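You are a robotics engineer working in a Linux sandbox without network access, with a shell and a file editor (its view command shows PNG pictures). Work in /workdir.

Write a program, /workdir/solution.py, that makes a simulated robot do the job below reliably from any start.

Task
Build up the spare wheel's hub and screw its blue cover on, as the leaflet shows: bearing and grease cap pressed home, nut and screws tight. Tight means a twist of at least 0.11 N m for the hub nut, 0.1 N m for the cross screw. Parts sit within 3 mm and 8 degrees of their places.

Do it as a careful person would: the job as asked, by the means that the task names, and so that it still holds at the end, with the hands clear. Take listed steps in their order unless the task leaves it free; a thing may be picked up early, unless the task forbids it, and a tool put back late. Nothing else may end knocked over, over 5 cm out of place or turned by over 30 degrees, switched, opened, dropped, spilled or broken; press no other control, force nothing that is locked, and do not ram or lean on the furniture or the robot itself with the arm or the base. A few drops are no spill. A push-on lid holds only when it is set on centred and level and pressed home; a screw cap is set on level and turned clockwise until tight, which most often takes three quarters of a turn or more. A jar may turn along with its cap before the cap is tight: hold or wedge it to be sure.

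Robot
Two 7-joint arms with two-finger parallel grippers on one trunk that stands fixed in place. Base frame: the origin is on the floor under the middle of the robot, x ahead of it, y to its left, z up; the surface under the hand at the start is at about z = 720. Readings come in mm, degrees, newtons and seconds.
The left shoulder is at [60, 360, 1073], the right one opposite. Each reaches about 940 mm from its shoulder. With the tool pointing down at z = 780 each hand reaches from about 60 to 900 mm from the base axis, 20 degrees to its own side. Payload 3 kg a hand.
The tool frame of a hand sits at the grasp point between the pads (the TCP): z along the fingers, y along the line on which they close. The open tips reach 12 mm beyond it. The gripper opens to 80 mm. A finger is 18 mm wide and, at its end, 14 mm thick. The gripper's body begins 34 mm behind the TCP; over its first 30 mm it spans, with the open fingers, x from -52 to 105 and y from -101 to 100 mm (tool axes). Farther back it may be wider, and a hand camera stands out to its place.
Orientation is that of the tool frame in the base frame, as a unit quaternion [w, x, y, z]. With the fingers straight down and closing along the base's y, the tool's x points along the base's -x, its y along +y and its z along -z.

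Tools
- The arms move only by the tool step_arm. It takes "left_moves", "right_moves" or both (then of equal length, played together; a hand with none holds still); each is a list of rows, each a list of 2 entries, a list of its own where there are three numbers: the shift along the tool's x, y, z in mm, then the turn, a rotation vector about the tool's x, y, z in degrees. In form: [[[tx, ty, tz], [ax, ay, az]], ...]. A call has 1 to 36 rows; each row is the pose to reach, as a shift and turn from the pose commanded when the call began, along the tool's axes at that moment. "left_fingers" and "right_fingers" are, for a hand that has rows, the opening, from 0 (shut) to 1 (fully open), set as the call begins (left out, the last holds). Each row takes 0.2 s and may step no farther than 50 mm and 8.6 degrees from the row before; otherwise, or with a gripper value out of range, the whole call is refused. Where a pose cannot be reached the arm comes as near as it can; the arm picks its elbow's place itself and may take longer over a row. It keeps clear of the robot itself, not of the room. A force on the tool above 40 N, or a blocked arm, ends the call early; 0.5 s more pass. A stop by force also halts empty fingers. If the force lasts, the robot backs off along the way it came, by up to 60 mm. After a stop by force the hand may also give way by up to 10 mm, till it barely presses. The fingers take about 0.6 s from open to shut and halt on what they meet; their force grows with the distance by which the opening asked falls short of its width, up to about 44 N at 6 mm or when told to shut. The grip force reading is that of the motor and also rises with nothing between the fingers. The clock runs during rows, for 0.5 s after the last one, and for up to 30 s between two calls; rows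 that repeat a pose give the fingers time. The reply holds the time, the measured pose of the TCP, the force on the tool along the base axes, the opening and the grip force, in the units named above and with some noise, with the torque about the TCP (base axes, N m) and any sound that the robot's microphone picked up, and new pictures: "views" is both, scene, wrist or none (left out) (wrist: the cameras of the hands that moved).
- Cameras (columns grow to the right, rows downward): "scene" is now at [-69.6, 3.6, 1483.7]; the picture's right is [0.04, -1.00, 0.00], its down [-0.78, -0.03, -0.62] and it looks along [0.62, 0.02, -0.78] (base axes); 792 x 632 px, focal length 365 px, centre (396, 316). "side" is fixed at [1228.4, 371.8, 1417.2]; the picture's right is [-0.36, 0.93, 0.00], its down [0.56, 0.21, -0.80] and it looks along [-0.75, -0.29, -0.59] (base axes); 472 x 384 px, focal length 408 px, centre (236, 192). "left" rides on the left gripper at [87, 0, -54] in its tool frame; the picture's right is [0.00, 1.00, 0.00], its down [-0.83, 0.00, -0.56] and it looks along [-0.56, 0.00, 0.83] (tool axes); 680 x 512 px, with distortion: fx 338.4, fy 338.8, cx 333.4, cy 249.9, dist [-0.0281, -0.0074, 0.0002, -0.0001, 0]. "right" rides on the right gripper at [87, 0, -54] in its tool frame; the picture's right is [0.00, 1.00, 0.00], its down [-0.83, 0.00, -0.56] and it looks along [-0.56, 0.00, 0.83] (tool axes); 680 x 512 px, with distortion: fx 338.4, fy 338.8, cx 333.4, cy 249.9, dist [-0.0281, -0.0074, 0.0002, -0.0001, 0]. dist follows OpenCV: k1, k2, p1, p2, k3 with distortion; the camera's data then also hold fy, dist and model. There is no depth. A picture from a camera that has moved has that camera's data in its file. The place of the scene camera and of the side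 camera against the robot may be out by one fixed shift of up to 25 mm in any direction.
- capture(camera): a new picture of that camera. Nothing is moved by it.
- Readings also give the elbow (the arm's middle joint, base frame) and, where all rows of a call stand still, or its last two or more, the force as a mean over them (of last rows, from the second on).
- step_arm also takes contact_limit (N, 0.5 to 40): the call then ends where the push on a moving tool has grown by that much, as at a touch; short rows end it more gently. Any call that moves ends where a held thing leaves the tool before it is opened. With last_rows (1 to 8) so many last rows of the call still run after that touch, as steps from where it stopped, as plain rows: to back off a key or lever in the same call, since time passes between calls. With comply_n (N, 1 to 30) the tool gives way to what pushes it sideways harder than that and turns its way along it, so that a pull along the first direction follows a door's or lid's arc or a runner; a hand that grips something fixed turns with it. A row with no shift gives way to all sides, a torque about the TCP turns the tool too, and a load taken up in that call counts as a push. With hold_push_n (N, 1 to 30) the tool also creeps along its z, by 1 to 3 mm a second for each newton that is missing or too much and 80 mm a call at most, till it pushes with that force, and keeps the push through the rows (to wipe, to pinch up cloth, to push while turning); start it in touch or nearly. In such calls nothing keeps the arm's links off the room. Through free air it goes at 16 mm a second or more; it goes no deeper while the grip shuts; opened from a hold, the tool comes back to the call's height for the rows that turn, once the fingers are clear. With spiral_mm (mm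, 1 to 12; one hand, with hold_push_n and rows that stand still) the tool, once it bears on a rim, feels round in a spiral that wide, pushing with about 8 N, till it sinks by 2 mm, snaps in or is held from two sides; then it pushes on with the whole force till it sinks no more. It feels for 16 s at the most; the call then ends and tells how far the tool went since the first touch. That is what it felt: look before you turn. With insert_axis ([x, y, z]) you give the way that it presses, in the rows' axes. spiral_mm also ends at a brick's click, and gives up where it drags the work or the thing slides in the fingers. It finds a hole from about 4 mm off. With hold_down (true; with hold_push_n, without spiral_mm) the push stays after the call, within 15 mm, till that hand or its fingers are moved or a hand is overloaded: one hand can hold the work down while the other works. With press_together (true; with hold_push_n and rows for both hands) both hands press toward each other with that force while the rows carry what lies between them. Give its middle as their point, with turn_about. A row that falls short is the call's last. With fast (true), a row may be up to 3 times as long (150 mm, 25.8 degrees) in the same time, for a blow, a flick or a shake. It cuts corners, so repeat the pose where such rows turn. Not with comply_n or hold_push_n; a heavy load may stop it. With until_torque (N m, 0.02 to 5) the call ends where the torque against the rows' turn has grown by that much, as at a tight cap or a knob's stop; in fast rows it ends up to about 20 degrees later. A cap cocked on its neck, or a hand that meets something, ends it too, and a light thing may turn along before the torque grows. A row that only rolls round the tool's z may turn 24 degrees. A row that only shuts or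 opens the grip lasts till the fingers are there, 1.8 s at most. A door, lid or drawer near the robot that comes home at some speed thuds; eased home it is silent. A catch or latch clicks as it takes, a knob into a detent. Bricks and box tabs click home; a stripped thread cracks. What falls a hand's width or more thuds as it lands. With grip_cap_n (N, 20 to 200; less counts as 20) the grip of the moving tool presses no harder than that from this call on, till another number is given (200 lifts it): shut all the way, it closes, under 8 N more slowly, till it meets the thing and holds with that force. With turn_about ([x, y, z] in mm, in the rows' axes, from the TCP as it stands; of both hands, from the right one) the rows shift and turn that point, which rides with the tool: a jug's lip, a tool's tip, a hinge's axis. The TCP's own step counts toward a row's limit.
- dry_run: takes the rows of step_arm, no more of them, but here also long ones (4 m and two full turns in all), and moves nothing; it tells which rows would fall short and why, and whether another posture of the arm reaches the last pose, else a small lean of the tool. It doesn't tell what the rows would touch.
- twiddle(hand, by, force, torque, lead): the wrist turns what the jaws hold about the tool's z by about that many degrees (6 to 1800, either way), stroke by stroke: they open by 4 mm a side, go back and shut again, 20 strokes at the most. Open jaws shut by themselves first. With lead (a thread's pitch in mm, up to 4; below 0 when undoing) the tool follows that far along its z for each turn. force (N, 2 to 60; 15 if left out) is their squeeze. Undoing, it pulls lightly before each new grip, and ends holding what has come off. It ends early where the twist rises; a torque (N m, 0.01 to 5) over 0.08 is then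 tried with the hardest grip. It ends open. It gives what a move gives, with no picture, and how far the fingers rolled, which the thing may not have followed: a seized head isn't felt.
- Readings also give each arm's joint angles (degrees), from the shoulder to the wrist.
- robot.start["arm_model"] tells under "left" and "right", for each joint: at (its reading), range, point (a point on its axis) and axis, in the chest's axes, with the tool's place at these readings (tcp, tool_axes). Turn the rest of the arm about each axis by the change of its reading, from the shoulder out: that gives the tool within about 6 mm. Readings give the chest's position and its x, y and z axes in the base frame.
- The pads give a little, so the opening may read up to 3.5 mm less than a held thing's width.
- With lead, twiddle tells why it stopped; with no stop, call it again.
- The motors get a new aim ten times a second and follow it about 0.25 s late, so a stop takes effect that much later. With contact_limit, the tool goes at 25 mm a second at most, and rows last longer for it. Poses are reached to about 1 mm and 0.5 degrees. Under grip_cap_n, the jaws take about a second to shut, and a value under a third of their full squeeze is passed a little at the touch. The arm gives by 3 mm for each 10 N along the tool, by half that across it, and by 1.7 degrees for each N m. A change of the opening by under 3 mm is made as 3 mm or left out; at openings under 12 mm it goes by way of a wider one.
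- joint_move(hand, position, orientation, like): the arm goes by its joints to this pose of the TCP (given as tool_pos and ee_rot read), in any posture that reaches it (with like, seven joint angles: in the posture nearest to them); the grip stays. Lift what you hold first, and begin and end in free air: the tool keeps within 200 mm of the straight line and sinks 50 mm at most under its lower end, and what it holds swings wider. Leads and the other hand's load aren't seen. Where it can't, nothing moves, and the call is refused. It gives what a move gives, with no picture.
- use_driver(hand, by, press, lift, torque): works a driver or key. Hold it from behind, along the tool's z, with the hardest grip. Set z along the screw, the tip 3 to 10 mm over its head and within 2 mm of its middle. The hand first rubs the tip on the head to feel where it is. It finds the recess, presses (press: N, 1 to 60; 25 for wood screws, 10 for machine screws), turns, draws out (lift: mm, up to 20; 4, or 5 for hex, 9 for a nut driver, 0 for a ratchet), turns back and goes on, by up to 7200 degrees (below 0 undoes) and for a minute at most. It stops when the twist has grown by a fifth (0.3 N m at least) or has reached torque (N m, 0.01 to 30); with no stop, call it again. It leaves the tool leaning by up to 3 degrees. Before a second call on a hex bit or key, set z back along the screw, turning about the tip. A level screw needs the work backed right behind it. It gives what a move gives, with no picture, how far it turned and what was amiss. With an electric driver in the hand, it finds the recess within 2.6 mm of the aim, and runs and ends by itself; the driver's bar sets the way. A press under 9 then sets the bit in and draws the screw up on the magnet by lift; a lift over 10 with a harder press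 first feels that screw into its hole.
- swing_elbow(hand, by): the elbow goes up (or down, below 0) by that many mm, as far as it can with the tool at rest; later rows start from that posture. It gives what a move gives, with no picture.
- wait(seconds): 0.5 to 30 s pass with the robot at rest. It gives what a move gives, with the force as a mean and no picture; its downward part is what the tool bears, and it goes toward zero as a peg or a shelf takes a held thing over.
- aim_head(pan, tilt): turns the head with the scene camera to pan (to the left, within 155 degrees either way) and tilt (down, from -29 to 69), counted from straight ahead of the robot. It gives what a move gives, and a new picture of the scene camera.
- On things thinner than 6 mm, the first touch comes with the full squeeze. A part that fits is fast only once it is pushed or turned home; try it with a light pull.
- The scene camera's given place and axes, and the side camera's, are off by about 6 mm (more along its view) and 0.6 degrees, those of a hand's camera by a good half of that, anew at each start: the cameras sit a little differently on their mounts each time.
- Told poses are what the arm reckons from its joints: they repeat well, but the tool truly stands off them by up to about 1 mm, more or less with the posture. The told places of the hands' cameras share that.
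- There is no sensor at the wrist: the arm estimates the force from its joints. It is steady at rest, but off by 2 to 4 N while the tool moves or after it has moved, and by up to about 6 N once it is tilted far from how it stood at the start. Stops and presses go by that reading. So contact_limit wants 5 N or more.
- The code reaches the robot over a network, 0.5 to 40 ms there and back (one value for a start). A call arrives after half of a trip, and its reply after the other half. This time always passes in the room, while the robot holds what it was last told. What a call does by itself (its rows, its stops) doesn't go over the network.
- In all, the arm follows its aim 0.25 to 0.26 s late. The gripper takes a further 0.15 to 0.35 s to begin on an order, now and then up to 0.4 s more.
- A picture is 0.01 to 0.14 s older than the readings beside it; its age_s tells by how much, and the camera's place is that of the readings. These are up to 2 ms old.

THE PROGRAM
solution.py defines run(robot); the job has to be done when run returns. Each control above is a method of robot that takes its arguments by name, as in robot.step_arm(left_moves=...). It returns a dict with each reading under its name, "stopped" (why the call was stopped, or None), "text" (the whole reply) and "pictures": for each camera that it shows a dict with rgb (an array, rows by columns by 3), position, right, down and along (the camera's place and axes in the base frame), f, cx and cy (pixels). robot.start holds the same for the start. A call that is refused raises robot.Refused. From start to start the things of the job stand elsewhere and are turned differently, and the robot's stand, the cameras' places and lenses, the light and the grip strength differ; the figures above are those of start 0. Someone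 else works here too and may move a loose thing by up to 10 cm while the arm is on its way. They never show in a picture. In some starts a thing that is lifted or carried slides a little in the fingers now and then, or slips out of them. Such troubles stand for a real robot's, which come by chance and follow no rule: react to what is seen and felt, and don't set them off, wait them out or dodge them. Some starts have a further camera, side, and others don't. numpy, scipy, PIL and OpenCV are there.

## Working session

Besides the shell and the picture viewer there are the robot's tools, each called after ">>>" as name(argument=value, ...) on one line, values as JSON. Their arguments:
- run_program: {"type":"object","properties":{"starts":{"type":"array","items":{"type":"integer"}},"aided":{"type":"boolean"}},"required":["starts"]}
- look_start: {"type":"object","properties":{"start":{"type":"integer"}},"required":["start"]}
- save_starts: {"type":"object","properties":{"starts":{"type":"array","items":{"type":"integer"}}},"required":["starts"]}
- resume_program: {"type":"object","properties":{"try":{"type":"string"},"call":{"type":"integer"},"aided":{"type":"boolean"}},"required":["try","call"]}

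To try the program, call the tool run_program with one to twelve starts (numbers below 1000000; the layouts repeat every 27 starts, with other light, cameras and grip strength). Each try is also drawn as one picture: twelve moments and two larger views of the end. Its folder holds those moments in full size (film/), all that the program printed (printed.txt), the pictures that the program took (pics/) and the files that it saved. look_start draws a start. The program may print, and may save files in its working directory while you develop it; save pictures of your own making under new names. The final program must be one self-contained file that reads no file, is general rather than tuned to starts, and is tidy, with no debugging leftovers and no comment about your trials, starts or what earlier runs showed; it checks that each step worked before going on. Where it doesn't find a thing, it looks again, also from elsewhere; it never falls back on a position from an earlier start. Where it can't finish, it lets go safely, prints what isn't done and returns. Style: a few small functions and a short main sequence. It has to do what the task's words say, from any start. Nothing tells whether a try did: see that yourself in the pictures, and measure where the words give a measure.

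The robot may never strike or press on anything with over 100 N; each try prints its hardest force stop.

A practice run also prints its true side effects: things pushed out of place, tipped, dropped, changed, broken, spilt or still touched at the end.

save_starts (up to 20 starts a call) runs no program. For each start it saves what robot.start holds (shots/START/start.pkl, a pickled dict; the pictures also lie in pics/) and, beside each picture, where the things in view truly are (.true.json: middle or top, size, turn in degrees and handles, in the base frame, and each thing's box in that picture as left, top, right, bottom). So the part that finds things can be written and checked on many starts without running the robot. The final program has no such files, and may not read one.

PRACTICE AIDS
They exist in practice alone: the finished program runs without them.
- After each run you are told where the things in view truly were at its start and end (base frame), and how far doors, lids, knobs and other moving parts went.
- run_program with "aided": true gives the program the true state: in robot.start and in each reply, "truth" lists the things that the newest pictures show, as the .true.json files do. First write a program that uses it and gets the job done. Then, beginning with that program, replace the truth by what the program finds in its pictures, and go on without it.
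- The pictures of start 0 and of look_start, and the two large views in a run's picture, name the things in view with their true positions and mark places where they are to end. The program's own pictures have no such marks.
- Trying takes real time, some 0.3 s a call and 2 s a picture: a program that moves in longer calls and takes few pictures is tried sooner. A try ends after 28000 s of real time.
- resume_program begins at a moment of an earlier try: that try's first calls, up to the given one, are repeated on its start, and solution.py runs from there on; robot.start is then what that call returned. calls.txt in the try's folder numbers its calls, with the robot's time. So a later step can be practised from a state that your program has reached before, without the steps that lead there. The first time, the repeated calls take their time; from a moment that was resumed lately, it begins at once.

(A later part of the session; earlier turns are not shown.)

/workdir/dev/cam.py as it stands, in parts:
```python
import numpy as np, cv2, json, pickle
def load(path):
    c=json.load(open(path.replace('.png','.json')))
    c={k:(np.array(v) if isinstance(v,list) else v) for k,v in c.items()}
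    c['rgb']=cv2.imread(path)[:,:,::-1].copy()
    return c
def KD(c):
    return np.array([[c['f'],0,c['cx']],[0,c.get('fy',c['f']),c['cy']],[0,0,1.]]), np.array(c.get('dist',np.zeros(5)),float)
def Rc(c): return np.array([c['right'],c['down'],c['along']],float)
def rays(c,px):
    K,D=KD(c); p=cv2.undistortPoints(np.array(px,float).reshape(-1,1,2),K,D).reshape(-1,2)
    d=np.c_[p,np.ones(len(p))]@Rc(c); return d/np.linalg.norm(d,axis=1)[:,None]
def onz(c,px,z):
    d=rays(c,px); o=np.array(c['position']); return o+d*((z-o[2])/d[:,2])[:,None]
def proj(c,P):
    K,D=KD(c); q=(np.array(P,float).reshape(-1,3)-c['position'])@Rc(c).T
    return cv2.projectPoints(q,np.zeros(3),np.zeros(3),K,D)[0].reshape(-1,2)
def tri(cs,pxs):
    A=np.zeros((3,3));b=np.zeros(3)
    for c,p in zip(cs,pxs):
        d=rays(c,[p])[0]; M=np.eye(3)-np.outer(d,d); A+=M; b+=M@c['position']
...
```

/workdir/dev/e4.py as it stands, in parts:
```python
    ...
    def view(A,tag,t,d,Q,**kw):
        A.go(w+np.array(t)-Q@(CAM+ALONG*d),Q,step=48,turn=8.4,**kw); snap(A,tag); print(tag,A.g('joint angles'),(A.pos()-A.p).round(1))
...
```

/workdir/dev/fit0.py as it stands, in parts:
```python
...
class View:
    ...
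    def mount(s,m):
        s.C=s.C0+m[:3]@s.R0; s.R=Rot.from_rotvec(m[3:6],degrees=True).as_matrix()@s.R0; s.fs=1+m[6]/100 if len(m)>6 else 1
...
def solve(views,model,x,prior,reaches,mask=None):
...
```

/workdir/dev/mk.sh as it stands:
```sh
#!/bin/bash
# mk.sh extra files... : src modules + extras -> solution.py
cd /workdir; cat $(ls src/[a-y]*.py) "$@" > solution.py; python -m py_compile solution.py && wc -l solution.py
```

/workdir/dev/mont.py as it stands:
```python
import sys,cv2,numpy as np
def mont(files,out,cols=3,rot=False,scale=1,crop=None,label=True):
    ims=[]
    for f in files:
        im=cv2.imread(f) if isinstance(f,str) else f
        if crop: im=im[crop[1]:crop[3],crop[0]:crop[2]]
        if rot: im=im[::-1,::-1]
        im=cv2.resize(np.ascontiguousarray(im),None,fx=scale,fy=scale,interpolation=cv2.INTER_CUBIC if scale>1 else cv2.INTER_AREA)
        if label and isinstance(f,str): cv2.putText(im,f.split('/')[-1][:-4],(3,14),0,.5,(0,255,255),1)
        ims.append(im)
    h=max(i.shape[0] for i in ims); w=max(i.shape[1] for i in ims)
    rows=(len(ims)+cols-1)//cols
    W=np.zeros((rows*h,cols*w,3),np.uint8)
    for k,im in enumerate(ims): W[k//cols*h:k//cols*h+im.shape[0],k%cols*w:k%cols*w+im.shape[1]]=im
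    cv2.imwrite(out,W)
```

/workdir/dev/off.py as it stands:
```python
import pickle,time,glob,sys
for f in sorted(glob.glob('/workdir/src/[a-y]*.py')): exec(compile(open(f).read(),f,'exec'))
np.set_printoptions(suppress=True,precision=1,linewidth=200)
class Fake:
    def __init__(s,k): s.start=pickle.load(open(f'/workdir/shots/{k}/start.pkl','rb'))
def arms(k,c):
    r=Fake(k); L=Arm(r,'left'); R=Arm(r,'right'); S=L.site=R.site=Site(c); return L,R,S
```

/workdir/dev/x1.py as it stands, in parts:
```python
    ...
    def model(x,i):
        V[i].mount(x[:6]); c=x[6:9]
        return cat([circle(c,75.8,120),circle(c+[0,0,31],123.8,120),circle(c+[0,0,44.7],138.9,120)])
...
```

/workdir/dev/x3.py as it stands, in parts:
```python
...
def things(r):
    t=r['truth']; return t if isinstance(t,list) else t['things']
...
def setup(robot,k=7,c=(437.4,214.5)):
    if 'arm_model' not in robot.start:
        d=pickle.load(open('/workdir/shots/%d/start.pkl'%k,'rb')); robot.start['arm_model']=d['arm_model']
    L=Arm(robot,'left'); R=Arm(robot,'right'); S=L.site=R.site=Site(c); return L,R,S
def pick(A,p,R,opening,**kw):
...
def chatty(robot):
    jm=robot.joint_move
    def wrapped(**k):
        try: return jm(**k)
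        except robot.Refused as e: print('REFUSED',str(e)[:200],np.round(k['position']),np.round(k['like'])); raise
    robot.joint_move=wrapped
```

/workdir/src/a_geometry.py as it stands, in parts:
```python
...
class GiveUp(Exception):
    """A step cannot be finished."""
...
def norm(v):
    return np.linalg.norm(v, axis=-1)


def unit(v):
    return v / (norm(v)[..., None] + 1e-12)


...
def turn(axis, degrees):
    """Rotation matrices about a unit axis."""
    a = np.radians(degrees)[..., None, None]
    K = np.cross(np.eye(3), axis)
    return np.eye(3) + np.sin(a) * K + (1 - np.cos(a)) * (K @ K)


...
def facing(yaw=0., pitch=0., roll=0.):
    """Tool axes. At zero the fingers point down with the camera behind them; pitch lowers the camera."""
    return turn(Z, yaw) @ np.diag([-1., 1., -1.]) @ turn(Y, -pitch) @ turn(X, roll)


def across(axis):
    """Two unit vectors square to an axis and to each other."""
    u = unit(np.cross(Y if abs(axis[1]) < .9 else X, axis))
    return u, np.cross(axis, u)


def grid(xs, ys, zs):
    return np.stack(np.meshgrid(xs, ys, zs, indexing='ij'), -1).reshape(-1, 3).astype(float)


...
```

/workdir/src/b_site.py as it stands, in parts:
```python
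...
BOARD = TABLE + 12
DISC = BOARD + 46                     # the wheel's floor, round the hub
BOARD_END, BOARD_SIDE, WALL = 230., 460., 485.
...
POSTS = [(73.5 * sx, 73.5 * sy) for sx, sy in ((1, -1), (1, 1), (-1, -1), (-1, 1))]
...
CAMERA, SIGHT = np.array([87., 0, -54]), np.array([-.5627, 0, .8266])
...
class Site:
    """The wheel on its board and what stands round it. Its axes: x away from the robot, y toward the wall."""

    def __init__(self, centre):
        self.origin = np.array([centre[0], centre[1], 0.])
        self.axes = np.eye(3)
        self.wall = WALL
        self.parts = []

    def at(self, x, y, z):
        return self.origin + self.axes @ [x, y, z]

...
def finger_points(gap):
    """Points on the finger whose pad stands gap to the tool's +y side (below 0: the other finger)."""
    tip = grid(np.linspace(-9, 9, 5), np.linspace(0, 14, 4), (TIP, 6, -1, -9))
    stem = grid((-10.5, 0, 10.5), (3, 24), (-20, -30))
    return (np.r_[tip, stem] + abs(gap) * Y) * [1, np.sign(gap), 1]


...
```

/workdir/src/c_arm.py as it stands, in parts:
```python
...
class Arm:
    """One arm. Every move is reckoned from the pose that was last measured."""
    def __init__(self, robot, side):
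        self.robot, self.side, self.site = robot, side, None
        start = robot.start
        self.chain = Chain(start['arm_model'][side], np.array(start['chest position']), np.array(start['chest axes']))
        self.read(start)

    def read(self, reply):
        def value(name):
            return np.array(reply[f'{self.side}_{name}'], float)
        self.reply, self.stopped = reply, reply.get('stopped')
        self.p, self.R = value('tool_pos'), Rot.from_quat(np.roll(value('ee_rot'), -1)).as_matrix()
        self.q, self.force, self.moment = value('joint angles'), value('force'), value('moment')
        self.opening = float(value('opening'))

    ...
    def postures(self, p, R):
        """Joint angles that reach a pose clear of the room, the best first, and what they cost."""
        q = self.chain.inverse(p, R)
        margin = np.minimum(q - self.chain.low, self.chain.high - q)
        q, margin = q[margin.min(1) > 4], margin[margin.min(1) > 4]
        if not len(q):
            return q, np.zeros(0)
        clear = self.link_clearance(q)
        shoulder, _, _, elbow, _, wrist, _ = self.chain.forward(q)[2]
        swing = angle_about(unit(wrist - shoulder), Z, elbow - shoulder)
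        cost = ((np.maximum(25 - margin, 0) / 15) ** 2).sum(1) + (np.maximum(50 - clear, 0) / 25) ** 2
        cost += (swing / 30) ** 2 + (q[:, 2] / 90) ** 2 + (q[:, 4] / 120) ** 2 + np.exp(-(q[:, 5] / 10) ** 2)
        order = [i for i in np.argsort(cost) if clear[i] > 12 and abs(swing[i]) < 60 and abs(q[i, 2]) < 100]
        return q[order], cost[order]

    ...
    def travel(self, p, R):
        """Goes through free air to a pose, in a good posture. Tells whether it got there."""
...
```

View /workdir/v/a.png

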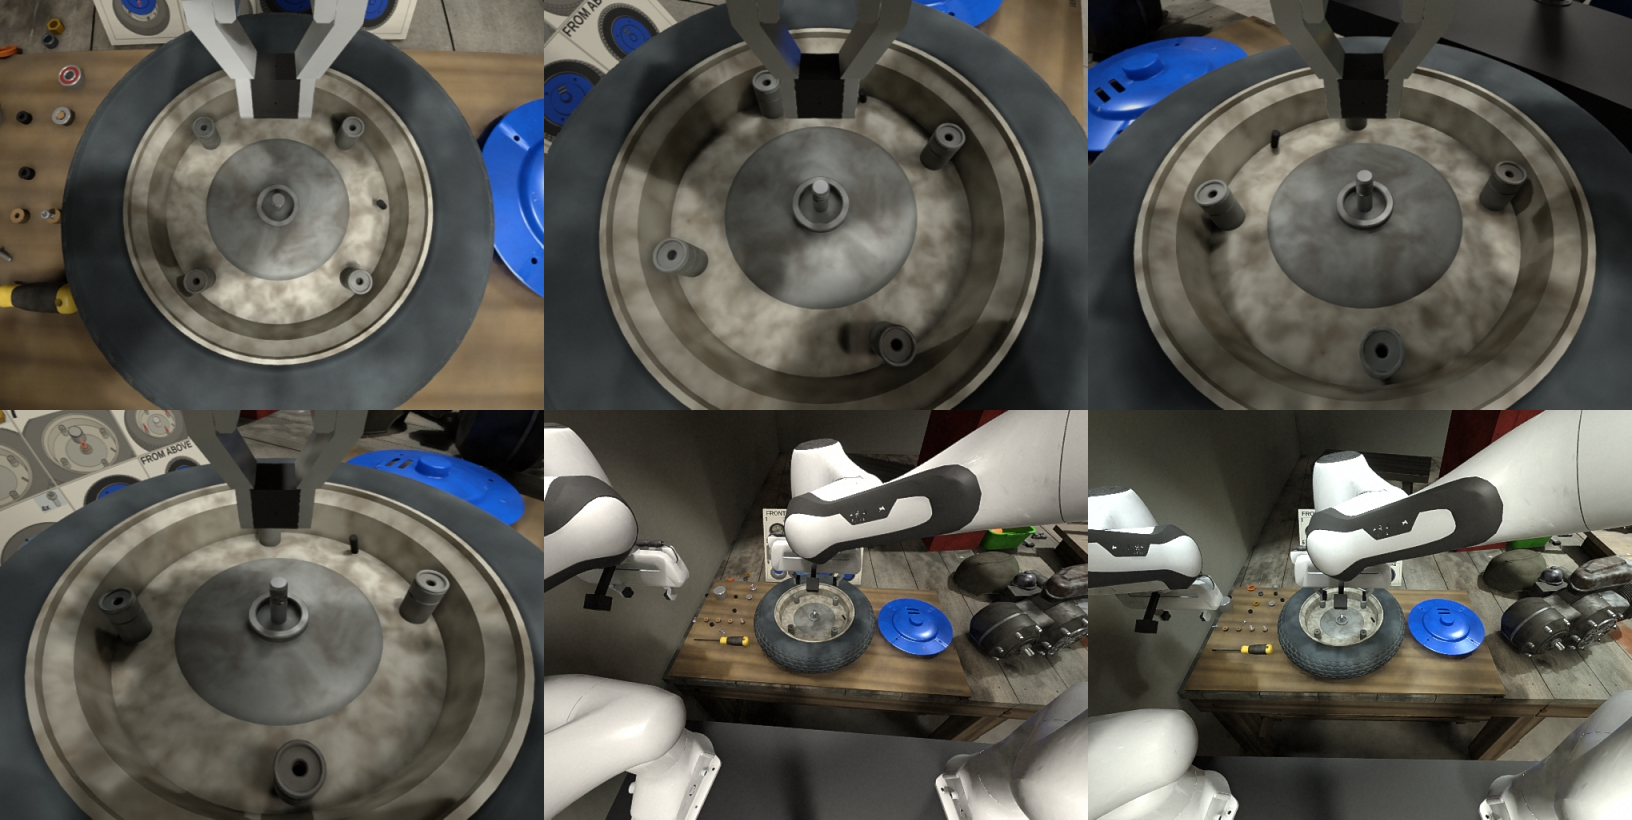

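```bash
cd /workdir; cat > src/e_view.py <<'E'


# ---------------------------------------------------------------- pictures

def sample(image, px):
    """Values of an image at pixels, which are complex numbers: column + i row."""
    flat = np.ascontiguousarray(px, np.complex64).reshape(-1)
    padded = np.resize(flat, (-(-len(flat) // 1024), 1024))
    values = cv2.remap(image, padded.view(np.float32).reshape(-1, 1024, 2), None, cv2.INTER_LINEAR)
    return values.reshape(-1, *image.shape[2:])[:len(flat)].reshape(px.shape + image.shape[2:])


def blurred(image, sigma):
    return cv2.GaussianBlur(image, (0, 0), sigma)


class View:
    """A picture and the camera that took it. mount is the camera's error: a shift and a turn in its own axes."""

    def __init__(self, picture, mount=np.zeros(6), opening=None):
        self.picture, self.maps = picture, {}
        self.log = blurred(np.log(picture['rgb'].astype(np.float32) + 12), .7)
        self.told = Rot.from_matrix(np.array([picture['right'], picture['down'], picture['along']])).as_matrix()
        self.free = np.ones(self.log.shape[:2], np.float32)
        self.remount(np.zeros(6))
        if opening is not None:
            tool = np.array([np.cross(Y, SIGHT) * SIGHT[0] + SIGHT * SIGHT[0], Y, SIGHT])
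            tool[0], tool[1] = Y, np.cross(SIGHT, Y)
            self.remount(mount)
            for side in (1, -1):
                finger = np.r_[finger_points(side * (opening / 2 + .01)), grid((-11, 11), (3, 26), (-45,))
                               * [1, side, 1] + side * opening / 2 * Y]
                self.hide(picture['position'] + (finger - CAMERA) @ tool.T @ self.told)
        self.remount(mount)

    def remount(self, mount):
        self.eye = self.picture['position'] + mount[:3] @ self.told
        self.axes = Rot.from_rotvec(mount[3:], degrees=True).as_matrix() @ self.told

    def project(self, points):
        q, camera = (points - self.eye) @ self.axes.T, self.picture
        u = (q[..., 0] + 1j * q[..., 1]) / np.maximum(q[..., 2], 1)
        r2, k = np.minimum(u.real ** 2 + u.imag ** 2, 3), camera.get('dist', (0, 0))
        u = u * (1 + r2 * (k[0] + r2 * k[1]))
        return u.real * camera['f'] + camera['cx'] + 1j * (u.imag * camera.get('fy', camera['f']) + camera['cy'])

    def hide(self, points, margin=7):
        px = self.project(points)
        hull = cv2.convexHull(np.c_[px.real, px.imag].clip(-3000, 3000).astype(np.int32))
        cv2.fillConvexPoly(self.free, hull, 0)
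        cv2.polylines(self.free, [hull], True, 0, 2 * margin)

    def shows(self, points):
        return sample(self.free, self.project(points))

    def cached(self, key, make):
        if key not in self.maps:
            self.maps[key] = make()
        return self.maps[key]

    def edge_field(self, blur):
        """At each pixel, the doubled direction across the edge there, of length 1 for a clear edge."""
        def sharp():
            g = cv2.Sobel(self.log, -1, 1, 0, scale=1 / 8) + 1j * cv2.Sobel(self.log, -1, 0, 1, scale=1 / 8)
            field = (g * g).sum(2) / ((np.abs(g) ** 2).sum(2) + .07 ** 2) * self.free
            return np.dstack([field.real, field.imag]).astype(np.float32)
        return self.cached(('edges', blur), (lambda: blurred(self.edge_field(0), blur)) if blur else sharp)

    def agreement(self, px, tangents, blur):
        """From -1 to 1: how well the picture's edges run along these tangents."""
        field, double = sample(self.edge_field(blur), px), tangents * tangents
        return -(field[..., 0] * double.real + field[..., 1] * double.imag) / (np.abs(double) + 1e-9)

    def nearest_edges(self, points, tangents, reach):
        """For points on a curve: the nearest edge across it, the normal there, and a weight."""
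        px = self.project(points)
        along = self.project(points + .1 * tangents) - px
        along /= np.abs(along) + 1e-12
        steps = np.arange(-reach - 1, reach + 1.01, .5)
        line = px[:, None] + 1j * along[:, None] * steps
        profile = sum(sample(self.log, line + along[:, None] * shift) for shift in (-1.2, 0, 1.2)) / 3
        slope, steps = norm(profile[:, 2:] - profile[:, :-2]), steps[2:-2]
        before, here, after = slope[:, :-2], slope[:, 1:-1], slope[:, 2:]
        peak = (here >= before) & (here >= after)
        best = np.arange(len(px)), (np.sqrt(here) * peak * np.exp(-.5 * (steps / reach) ** 2)).argmax(1)
        a, b, c = before[best], here[best], after[best]
        shift = steps[best[1]] + .25 * np.clip((a - c) / (a - 2 * b + c - 1e-9), -2, 2)
        inside = sample(self.free, line).min(1) > .99
        return px + 1j * along * shift, 1j * along, np.clip(b / .15, 0, 1) * peak[best] * inside


def circle(centre, radius, count, axis=Z):
    """Points on a circle and its tangents there."""
    u, v = across(axis)
    a = np.arange(count)[:, None] * 2 * np.pi / count
    return centre + radius * (u * np.cos(a) + v * np.sin(a)), v * np.cos(a) - u * np.sin(a)


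def segment(first, last, count):
    return np.linspace(first, last, count), np.tile(unit(last - first), (count, 1))


def joined(curves):
    return tuple(np.concatenate(column) for column in zip(*curves))


def fit(views, model, start, spread, reaches):
    """Lays the curves model(x, view) on the pictures' edges. Returns x and the share of them that found one."""
    x, spread = np.array(start, float), np.array(spread, float)
    for reach in reaches:
        edges, normals, weights = joined([view.nearest_edges(*model(x, view), reach) for view in views])

        def misses(y):
            px = np.concatenate([view.project(model(y, view)[0]) for view in views])
            return ((px - edges) * normals.conj()).real
        miss = misses(x)
        slopes = np.stack([(misses(x + d) - miss) / 1e-3 for d in np.eye(len(x)) * 1e-3], 1)
        change = np.zeros(len(x))
        for _ in range(6):
            w = weights / (1 + ((miss + slopes @ change) / (.2 * reach)) ** 2)
            change = np.linalg.solve(slopes.T @ (slopes * w[:, None]) + np.diag(spread ** -2),
                                     -slopes.T @ (w * miss) - (x - start) / spread ** 2)
        x = x + change
    shown = sum(view.shows(model(x, view)[0]).sum() for view in views)
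    return x, ((np.abs(misses(x)) < .8) & (weights > .3)).sum() / (shown + 10)


def best_shift(view, curves, shifts, blur):
    """The shift that lays the curves best on the picture's edges, and how well."""
    points, tangents = curves
    px = view.project(points + shifts[:, None])
    scores = view.agreement(px, view.project(points + tangents + shifts[:, None]) - px, blur).mean(1)
    return shifts[scores.argmax()], scores.max()
E
python - <<'E'
import re
s=open('/workdir/src/e_view.py').read()
old=s[s.index("        self.remount(np.zeros(6))\n        if opening"):s.index("    def remount")]
new='''        self.remount(mount)
        for gap in (opening / 2 + .01, -opening / 2 - .01) if opening is not None else ():
            finger = np.r_[finger_points(gap), finger_points(gap)[-12:] - 18 * Z]
            self.hide(picture['position'] + (finger - CAMERA) @ np.c_[Y, np.cross(SIGHT, Y), SIGHT] @ self.told)

'''
open('/workdir/src/e_view.py','w').write(s.replace(old,new))
s=open('/workdir/src/c_arm.py').read()
s=s.replace("(q[:, 2] / 90) ** 2","(q[:, 2] / 45) ** 2").replace("abs(q[i, 2]) < 100","abs(q[i, 2]) < 75")
s=s.replace("self.robot, self.side, self.site = robot, side, None","self.robot, self.side, self.site, self.mount = robot, side, None, np.zeros(6)")
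s+='''
    def look(self):
        return View(self.robot.capture(camera=self.side)['pictures'][self.side], self.mount, self.opening)

    def look_at(self, target, distance, choices):
        """A picture of a point, with the first of these tool orientations that can be reached; else None."""
        for R in choices:
            if self.travel(target - R @ (CAMERA + SIGHT * distance), R):
                return self.look()
'''
open('/workdir/src/c_arm.py','w').write(s)
E
cat > src/f_wheel.py <<'E'


# ---------------------------------------------------------------- finding the wheel

RINGS = ((75.8, 0.), (123.8, 31.), (138.9, 44.7))     # radius and height of the wheel's sharp circles


def wheel_rings(centre, count=90):
    return joined([circle(centre + height * Z, radius, count) for radius, height in RINGS])


def find_wheel(view):
    """The middle of the wheel's floor in one picture, and how well it matches."""
    rings = wheel_rings(np.zeros(3), 24)
    centre, _ = best_shift(view, rings, grid(np.arange(300, 760, 4), np.arange(-120, 360, 4), (DISC,)), 1.5)
    return best_shift(view, wheel_rings(np.zeros(3)), centre + grid(*[np.arange(-6, 7)] * 2, (-4, 0, 4)), 1)


def wheel_model(x, view):
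    """x: the camera's mount, the middle of the wheel's floor and its turn."""
    view.remount(x[:6])
    holes = [circle(x[6:9] + turn(Z, x[9]) @ [*post, 31.3], 2.9, 12) for post in POSTS]
    return joined([wheel_rings(x[6:9])] + holes)


def calibrate(views, centre):
    """The camera's mount, the wheel's middle and turn from pictures of the bare wheel, and how well they fit."""
    x = np.r_[np.zeros(6), centre, 0]
    spread = np.array([3, 3, 3, .4, .4, .4, 5, 5, 1.5, 2])
    x, _ = fit(views, lambda y, view: tuple(part[:90] for part in wheel_model(y, view)), x, spread, (12, 12, 8))
    x[2], x[8] = x[2], x[8]
    return fit(views, wheel_model, x, spread, (5, 4, 3, 2, 2))
E
sed -i '/x\[2\], x\[8\] = x\[2\], x\[8\]/d' src/f_wheel.py
cat > dev/t2.py <<'E'
exec(open('/workdir/dev/off.py').read())
import json
for k in range(30):
    d=pickle.load(open(f'/workdir/shots/{k}/start.pkl','rb')); w=None
    for f in glob.glob(f'/workdir/shots/{k}/pics/*.true.json'):
        T=json.load(open(f)); T=T if isinstance(T,list) else T['things']
        for t in T:
            if t['name']=='spare wheel': w=np.array(t['centre'])
    t=time.time(); out=[]
    for n in ('scene','right','left'):
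        c,s=find_wheel(View(d['pictures'][n],opening=None if n=='scene' else 80)); out.append('%s %s %.2f'%(n,c-(w if w is not None else 0),s))
    print(k,*out,'%.1f'%(time.time()-t))
E
python dev/t2.py
```

```text
0 scene [ 2. -5.  3.] 0.54 right [-4.  0.  3.] 0.28 left [-5.  0. -1.] 0.33 1.8
1 scene [5. 6. 3.] 0.58 right [-1.  1. -1.] 0.49 left [ 5.  1. -1.] 0.54 1.7
2 scene [13. 12.  3.] 0.55 right [-2. -4. -1.] 0.69 left [-9.  1. -1.] 0.57 1.6
3 scene [13. -3.  3.] 0.50 right [-2. -5. -5.] 0.65 left [ 0. -4. -5.] 0.52 1.6
4 scene [0. 3. 3.] 0.52 right [ 2.  0. -1.] 0.68 left [ 4. -2. -1.] 0.57 1.7
5 scene [25. 15.  3.] 0.43 right [-1.  1.  3.] 0.62 left [-1. -1. -5.] 0.56 1.6
6 scene [6. 7. 3.] 0.47 right [ 1. -1.  3.] 0.64 left [ 2.  1. -5.] 0.48 1.7
7 scene [12.  9.  3.] 0.52 right [ 3.  2. -5.] 0.17 left [-3. -1. -5.] 0.45 1.6
8 scene [26. 11.  3.] 0.47 right [-1. -1.  3.] 0.46 left [-2.  2. -5.] 0.35 1.7
9 scene [447. 114. 782.] 0.47 right [747.   3. 778.] 0.10 left [432. 124. 778.] 0.30 1.6
10 scene [448. 174. 782.] 0.57 right [432. 163. 782.] 0.46 left [429. 171. 774.] 0.32 1.7
11 scene [14. -2.  3.] 0.48 right [ 2. -4. -1.] 0.63 left [-4. -3.  3.] 0.43 1.6
12 scene [17.  7.  3.] 0.43 right [-3.  0. -1.] 0.65 left [ 0.  0. -5.] 0.54 1.7
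13 scene [20.  3.  3.] 0.49 right [ 1. -5. -1.] 0.60 left [ 0. -3. -5.] 0.46 1.7
14 scene [-6. 12.  3.] 0.57 right [ 5. -6. -5.] 0.45 left [-5. -1. -1.] 0.48 1.6
15 scene [10. -9.  3.] 0.51 right [-2. -2.  3.] 0.51 left [ 1. -1. -1.] 0.30 1.7
16 scene [12. 10.  3.] 0.49 right [ 1.  2. -5.] 0.70 left [-3.  7. -5.] 0.55 1.8
17 scene [34. 22.  3.] 0.38 right [ 1.  1. -1.] 0.68 left [-1.  1.  3.] 0.33 1.7
18 scene [489. 103. 782.] 0.57 right [488. 117. 778.] 0.50 left [484. 118. 782.] 0.35 1.7
19 scene [ 8. -4.  3.] 0.57 right [-2.  2. -5.] 0.27 left [ 7. -1. -5.] 0.49 1.7
20 scene [11. 29.  3.] 0.40 right [ 1. -3. -5.] 0.35 left [3. 3. 3.] 0.36 1.7
21 scene [ 7. 16.  3.] 0.44 right [-2.  4.  3.] 0.40 left [ 4.  2. -5.] 0.52 1.7
22 scene [585.  78. 782.] 0.46 right [588.  69. 778.] 0.66 left [589.  64. 774.] 0.34 1.7
23 scene [13. 15.  3.] 0.44 right [ 2. -1. -1.] 0.70 left [0. 1. 3.] 0.48 1.8
24 scene [514. 125. 782.] 0.49 right [489. 114. 778.] 0.40 left [486. 118. 778.] 0.24 1.8
25 scene [498.  72. 782.] 0.59 right [483.  63. 782.] 0.66 left [481.  64. 782.] 0.34 1.8
26 scene [ 3. -8.  3.] 0.55 right [ 2.  2. -5.] 0.51 left [ 0. -1.  3.] 0.29 1.7
27 scene [  9. -14.   3.] 0.50 right [-5. -3.  3.] 0.39 left [ 0. -2. -1.] 0.51 1.7
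28 scene [7. 5. 3.] 0.60 right [ 3.  0. -5.] 0.50 left [-1.  6. -5.] 0.29 1.7
29 scene [14.  5.  3.] 0.57 right [ 3. -4. -5.] 0.71 left [-2.  3. -5.] 0.57 1.7
```

```bash
cd /workdir; python - <<'E'
s=open('/workdir/src/b_site.py').read()
s=s.replace('''    def __init__(self, centre):
        self.origin = np.array([centre[0], centre[1], 0.])
        self.axes = np.eye(3)
        self.wall = WALL
        self.parts = []
''','''    def __init__(self, centre, yaw=0.):
        self.origin, self.yaw, self.axes = centre - DISC * Z, yaw, turn(Z, yaw)
        self.wall = WALL
        self.parts = []
''')
open('/workdir/src/b_site.py','w').write(s)
s=open('/workdir/dev/x3.py').read()
s=s.replace("Site(c); return","Site(np.r_[c[:2],DISC]); return")
s+='''
LOG=[]; TAG=['']
def record():
    def look(self):
        r=self.robot.capture(camera=self.side); pic=r['pictures'][self.side]
        LOG.append(dict(tag=TAG[0],side=self.side,pic={**pic,'rgb':cv2.imencode('.png',pic['rgb'])[1]},opening=self.opening,p=self.p,R=self.R,q=self.q,mount=self.mount,truth=things(r) if 'truth' in r else None))
        return View(pic,self.mount,self.opening)
    Arm.look=look
def dump(**k): pickle.dump(dict(log=LOG,**k),open('data.pkl','wb'))
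'''
open('/workdir/dev/x3.py','w').write(s)
s=open('/workdir/dev/off.py').read()
s=s.replace("Site(c); return","Site(np.r_[c[:2],DISC]); return")
s+='''
def load(path):
    d=pickle.load(open(path,'rb'))
    for l in d['log']: l['pic']['rgb']=cv2.imdecode(l['pic']['rgb'],1)
    return d
def views(d,tag,side='left',mount=None): return [View(l['pic'],l['mount'] if mount is None else mount,l['opening']) for l in d['log'] if l['tag']==tag and l['side']==side]
def truths(d):
    out=[]
    for l in d['log']:
        for t in l['truth'] or []:
            if not any(o['name']==t['name'] and norm(np.subtract(o['centre'],t['centre']))<6 for o in out): out.append(t)
    return out
def draw(v,P,s=2,col=(0,255,0),im=None):
    if im is None: im=cv2.resize(v.picture['rgb'][:,:,::-1],None,fx=s,fy=s,interpolation=cv2.INTER_CUBIC)
    for p in (P if np.iscomplexobj(P) else v.project(P)).ravel(): cv2.circle(im,(int(round((p.real+.5)*s-.5)),int(round((p.imag+.5)*s-.5))),0 if s<4 else 1,col,-1)
    return im
sys.path.insert(0,'/workdir/dev')
from mont import mont
'''
open('/workdir/dev/off.py','w').write(s)
E
cat >> src/f_wheel.py <<'E'


def learn_site(arm, centre):
    """Looks at the bare wheel from four sides, to learn where it stands and how the hand's camera sits."""
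    side = 1 if arm.side == 'left' else -1
    for attempt in range(3):
        arm.site, views = Site(centre), []
        for distance, yaw, pitch in ((270, 0, -25), (200, 30, -10), (200, -70, -15), (200, -140, 0)):
            choices = [facing(side * (yaw + 12 * attempt + change), pitch) for change in (0, 25, -25)]
            view = arm.look_at(centre + 12 * Z, distance, choices)
            if view and not views:
                centre[:2] = find_wheel(view)[0][:2]
            views += [view] if view else []
        if len(views) > 2:
            x, share = calibrate(views, centre)
            if share > .6:
                arm.mount, arm.site = x[:6], Site(x[6:9], x[9])
                return
    raise GiveUp('the wheel could not be measured')
E
cat > dev/e10.py <<'E'
def run(robot):
    record(); chatty(robot); L,R=Arm(robot,'left'),Arm(robot,'right')
    c,s=max((find_wheel(View(robot.start['pictures'][n])) for n in ('scene','left','right')),key=lambda f:f[1]); c[2]=DISC
    try:
        TAG[0]='wheel'; learn_site(R,c.copy()); S=R.site; TAG[0]='cover'
        for dist,yaw,pitch in ((290,0,-30),(200,60,-15),(200,-30,-10)):
            if not R.look_at(S.at(15,-365,770),dist,[facing(yaw,pitch)]): print('no cover view',yaw)
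        R.travel(np.array([420,-360,1080.]),facing())
        TAG[0]='wheel'; learn_site(L,c.copy()); S=L.site; TAG[0]='parts'
        for x in (-40,60,160,260):
            if not L.look_at(S.at(x,350,BOARD),180,[facing(y,-28) for y in (0,-20,20,-45)]): print('no view',x)
        for x in (230,110,-10):
            if not L.look_at(S.at(x,425,BOARD),160,[facing(y,p) for p in (-28,-18) for y in (-90,-70,-50)]): print('no gap view',x)
    finally: dump(left=(L.site.origin,L.site.yaw,L.mount) if L.site else None,right=(R.site.origin,R.site.yaw,R.mount))
    print(L.site.origin,R.site.origin,'%.2f %.2f'%(L.site.yaw,R.site.yaw))
E
dev/mk.sh dev/x3.py dev/e10.py
```

```text
671 solution.py
```

>>> run_program(starts=[0,22], aided=true)

```text
start 0: the program ran to its end; ended at 54 s after 42 calls; force stops 0; side effects: none; picture: runs/035_start0/film.png
truly, at the start (base frame, mm): spacer middle [676.0, 323.0, 730.0], turned -28.0 degrees; dust seal middle [672.0, 513.0, 732.0], turned 8.0 degrees; axle washer middle [562.0, 345.0, 743.0], turned -90.0 degrees; rubber bush middle [559.0, 419.0, 737.0], turned -46.0 degrees; rubber bush middle [521.0, 426.0, 737.0], turned -29.0 degrees; rubber bush middle [487.0, 386.0, 737.0], turned -90.0 degrees; rubber bush middle [623.0, 382.0, 737.0], turned 146.0 degrees; blue cover middle [452.0, -300.0, 772.0], turned -90.0 degrees; ball bearing middle [721.0, 325.0, 725.0], turned 6.0 degrees; hub nut middle [603.0, 328.0, 737.0], turned 59.0 degrees; grease cap middle [562.0, 509.0, 751.0], turned -149.0 degrees; cross screw middle [510.0, 536.0, 724.0], turned 71.0 degrees; cross screw middle [662.0, 472.0, 734.0], turned 106.0 degrees; cross screw middle [404.0, 402.0, 736.0], turned -45.0 degrees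; cross screw middle [432.0, 339.0, 743.0], turned -90.0 degrees; spare wheel middle [437.0, 65.0, 779.0], turned -90.0 degrees
truly, at the end (base frame, mm): spacer middle [676.0, 323.0, 730.0], turned -28.0 degrees; dust seal middle [672.0, 513.0, 732.0], turned 8.0 degrees; axle washer middle [562.0, 345.0, 743.0], turned -90.0 degrees; rubber bush middle [559.0, 419.0, 737.0], turned -46.0 degrees; rubber bush middle [521.0, 426.0, 737.0], turned -29.0 degrees; rubber bush middle [487.0, 386.0, 737.0], turned -90.0 degrees; rubber bush middle [623.0, 382.0, 737.0], turned 146.0 degrees; blue cover middle [452.0, -300.0, 772.0], turned -90.0 degrees; ball bearing middle [721.0, 325.0, 725.0], turned 6.0 degrees; hub nut middle [603.0, 328.0, 737.0], turned 59.0 degrees; grease cap middle [562.0, 509.0, 751.0], turned -149.0 degrees; cross screw middle [510.0, 536.0, 724.0], turned 71.0 degrees; cross screw middle [662.0, 472.0, 734.0], turned 106.0 degrees; cross screw middle [404.0, 402.0, 736.0], turned -45.0 degrees; cross screwdriver middle [337.0, 390.0, 747.0], turned 90.0 degrees; spare wheel middle [437.0, 65.0, 779.0], turned -90.0 degrees
[437.51  65.1    0.19] [437.38  64.73   1.24] 0.42 0.05

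start 22: the program ran to its end; ended at 49 s after 37 calls; force stops 0; side effects: none; picture: runs/035_start22/film.png
truly, at the start (base frame, mm): spacer middle [772.0, 405.0, 737.0], turned -90.0 degrees; dust seal middle [807.0, 452.0, 735.0], turned -179.0 degrees; axle washer middle [712.0, 345.0, 743.0], turned -90.0 degrees; rubber bush middle [671.0, 417.0, 737.0], turned -180.0 degrees; rubber bush middle [748.0, 523.0, 737.0], turned 136.0 degrees; rubber bush middle [736.0, 310.0, 737.0], turned -96.0 degrees; rubber bush middle [773.0, 345.0, 737.0], turned -110.0 degrees; blue cover middle [602.0, -300.0, 772.0], turned -90.0 degrees; ball bearing middle [825.0, 357.0, 733.0], turned 125.0 degrees; hub nut middle [712.0, 405.0, 737.0], turned -90.0 degrees; grease cap middle [693.0, 516.0, 751.0], turned 83.0 degrees; cross screw middle [595.0, 523.0, 735.0], turned 88.0 degrees; cross screw middle [609.0, 426.0, 736.0], turned 159.0 degrees; cross screw middle [582.0, 386.0, 743.0], turned -90.0 degrees; cross screw middle [582.0, 339.0, 743.0], turned -90.0 degrees; cross screwdriver middle [487.0, 390.0, 747.0], turned 90.0 degrees
truly, at the end (base frame, mm): spacer middle [772.0, 405.0, 737.0], turned -90.0 degrees; dust seal middle [807.0, 452.0, 735.0], turned -179.0 degrees; axle washer middle [712.0, 345.0, 743.0], turned -90.0 degrees; rubber bush middle [671.0, 417.0, 737.0], turned -180.0 degrees; rubber bush middle [748.0, 523.0, 737.0], turned 136.0 degrees; rubber bush middle [736.0, 310.0, 737.0], turned -96.0 degrees; rubber bush middle [773.0, 345.0, 737.0], turned -110.0 degrees; blue cover middle [602.0, -300.0, 772.0], turned -90.0 degrees; ball bearing middle [825.0, 357.0, 733.0], turned 125.0 degrees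; hub nut middle [712.0, 405.0, 737.0], turned -90.0 degrees; grease cap middle [693.0, 516.0, 751.0], turned 83.0 degrees; cross screw middle [595.0, 523.0, 735.0], turned 88.0 degrees; cross screw middle [609.0, 426.0, 736.0], turned 159.0 degrees; cross screw middle [582.0, 386.0, 743.0], turned -90.0 degrees; cross screwdriver middle [487.0, 390.0, 747.0], turned 90.0 degrees; spare wheel middle [587.0, 65.0, 779.0], turned -90.0 degrees
no view 260
[587.45  65.72  -0.26] [587.36  64.95   1.09] -0.09 -0.12
```

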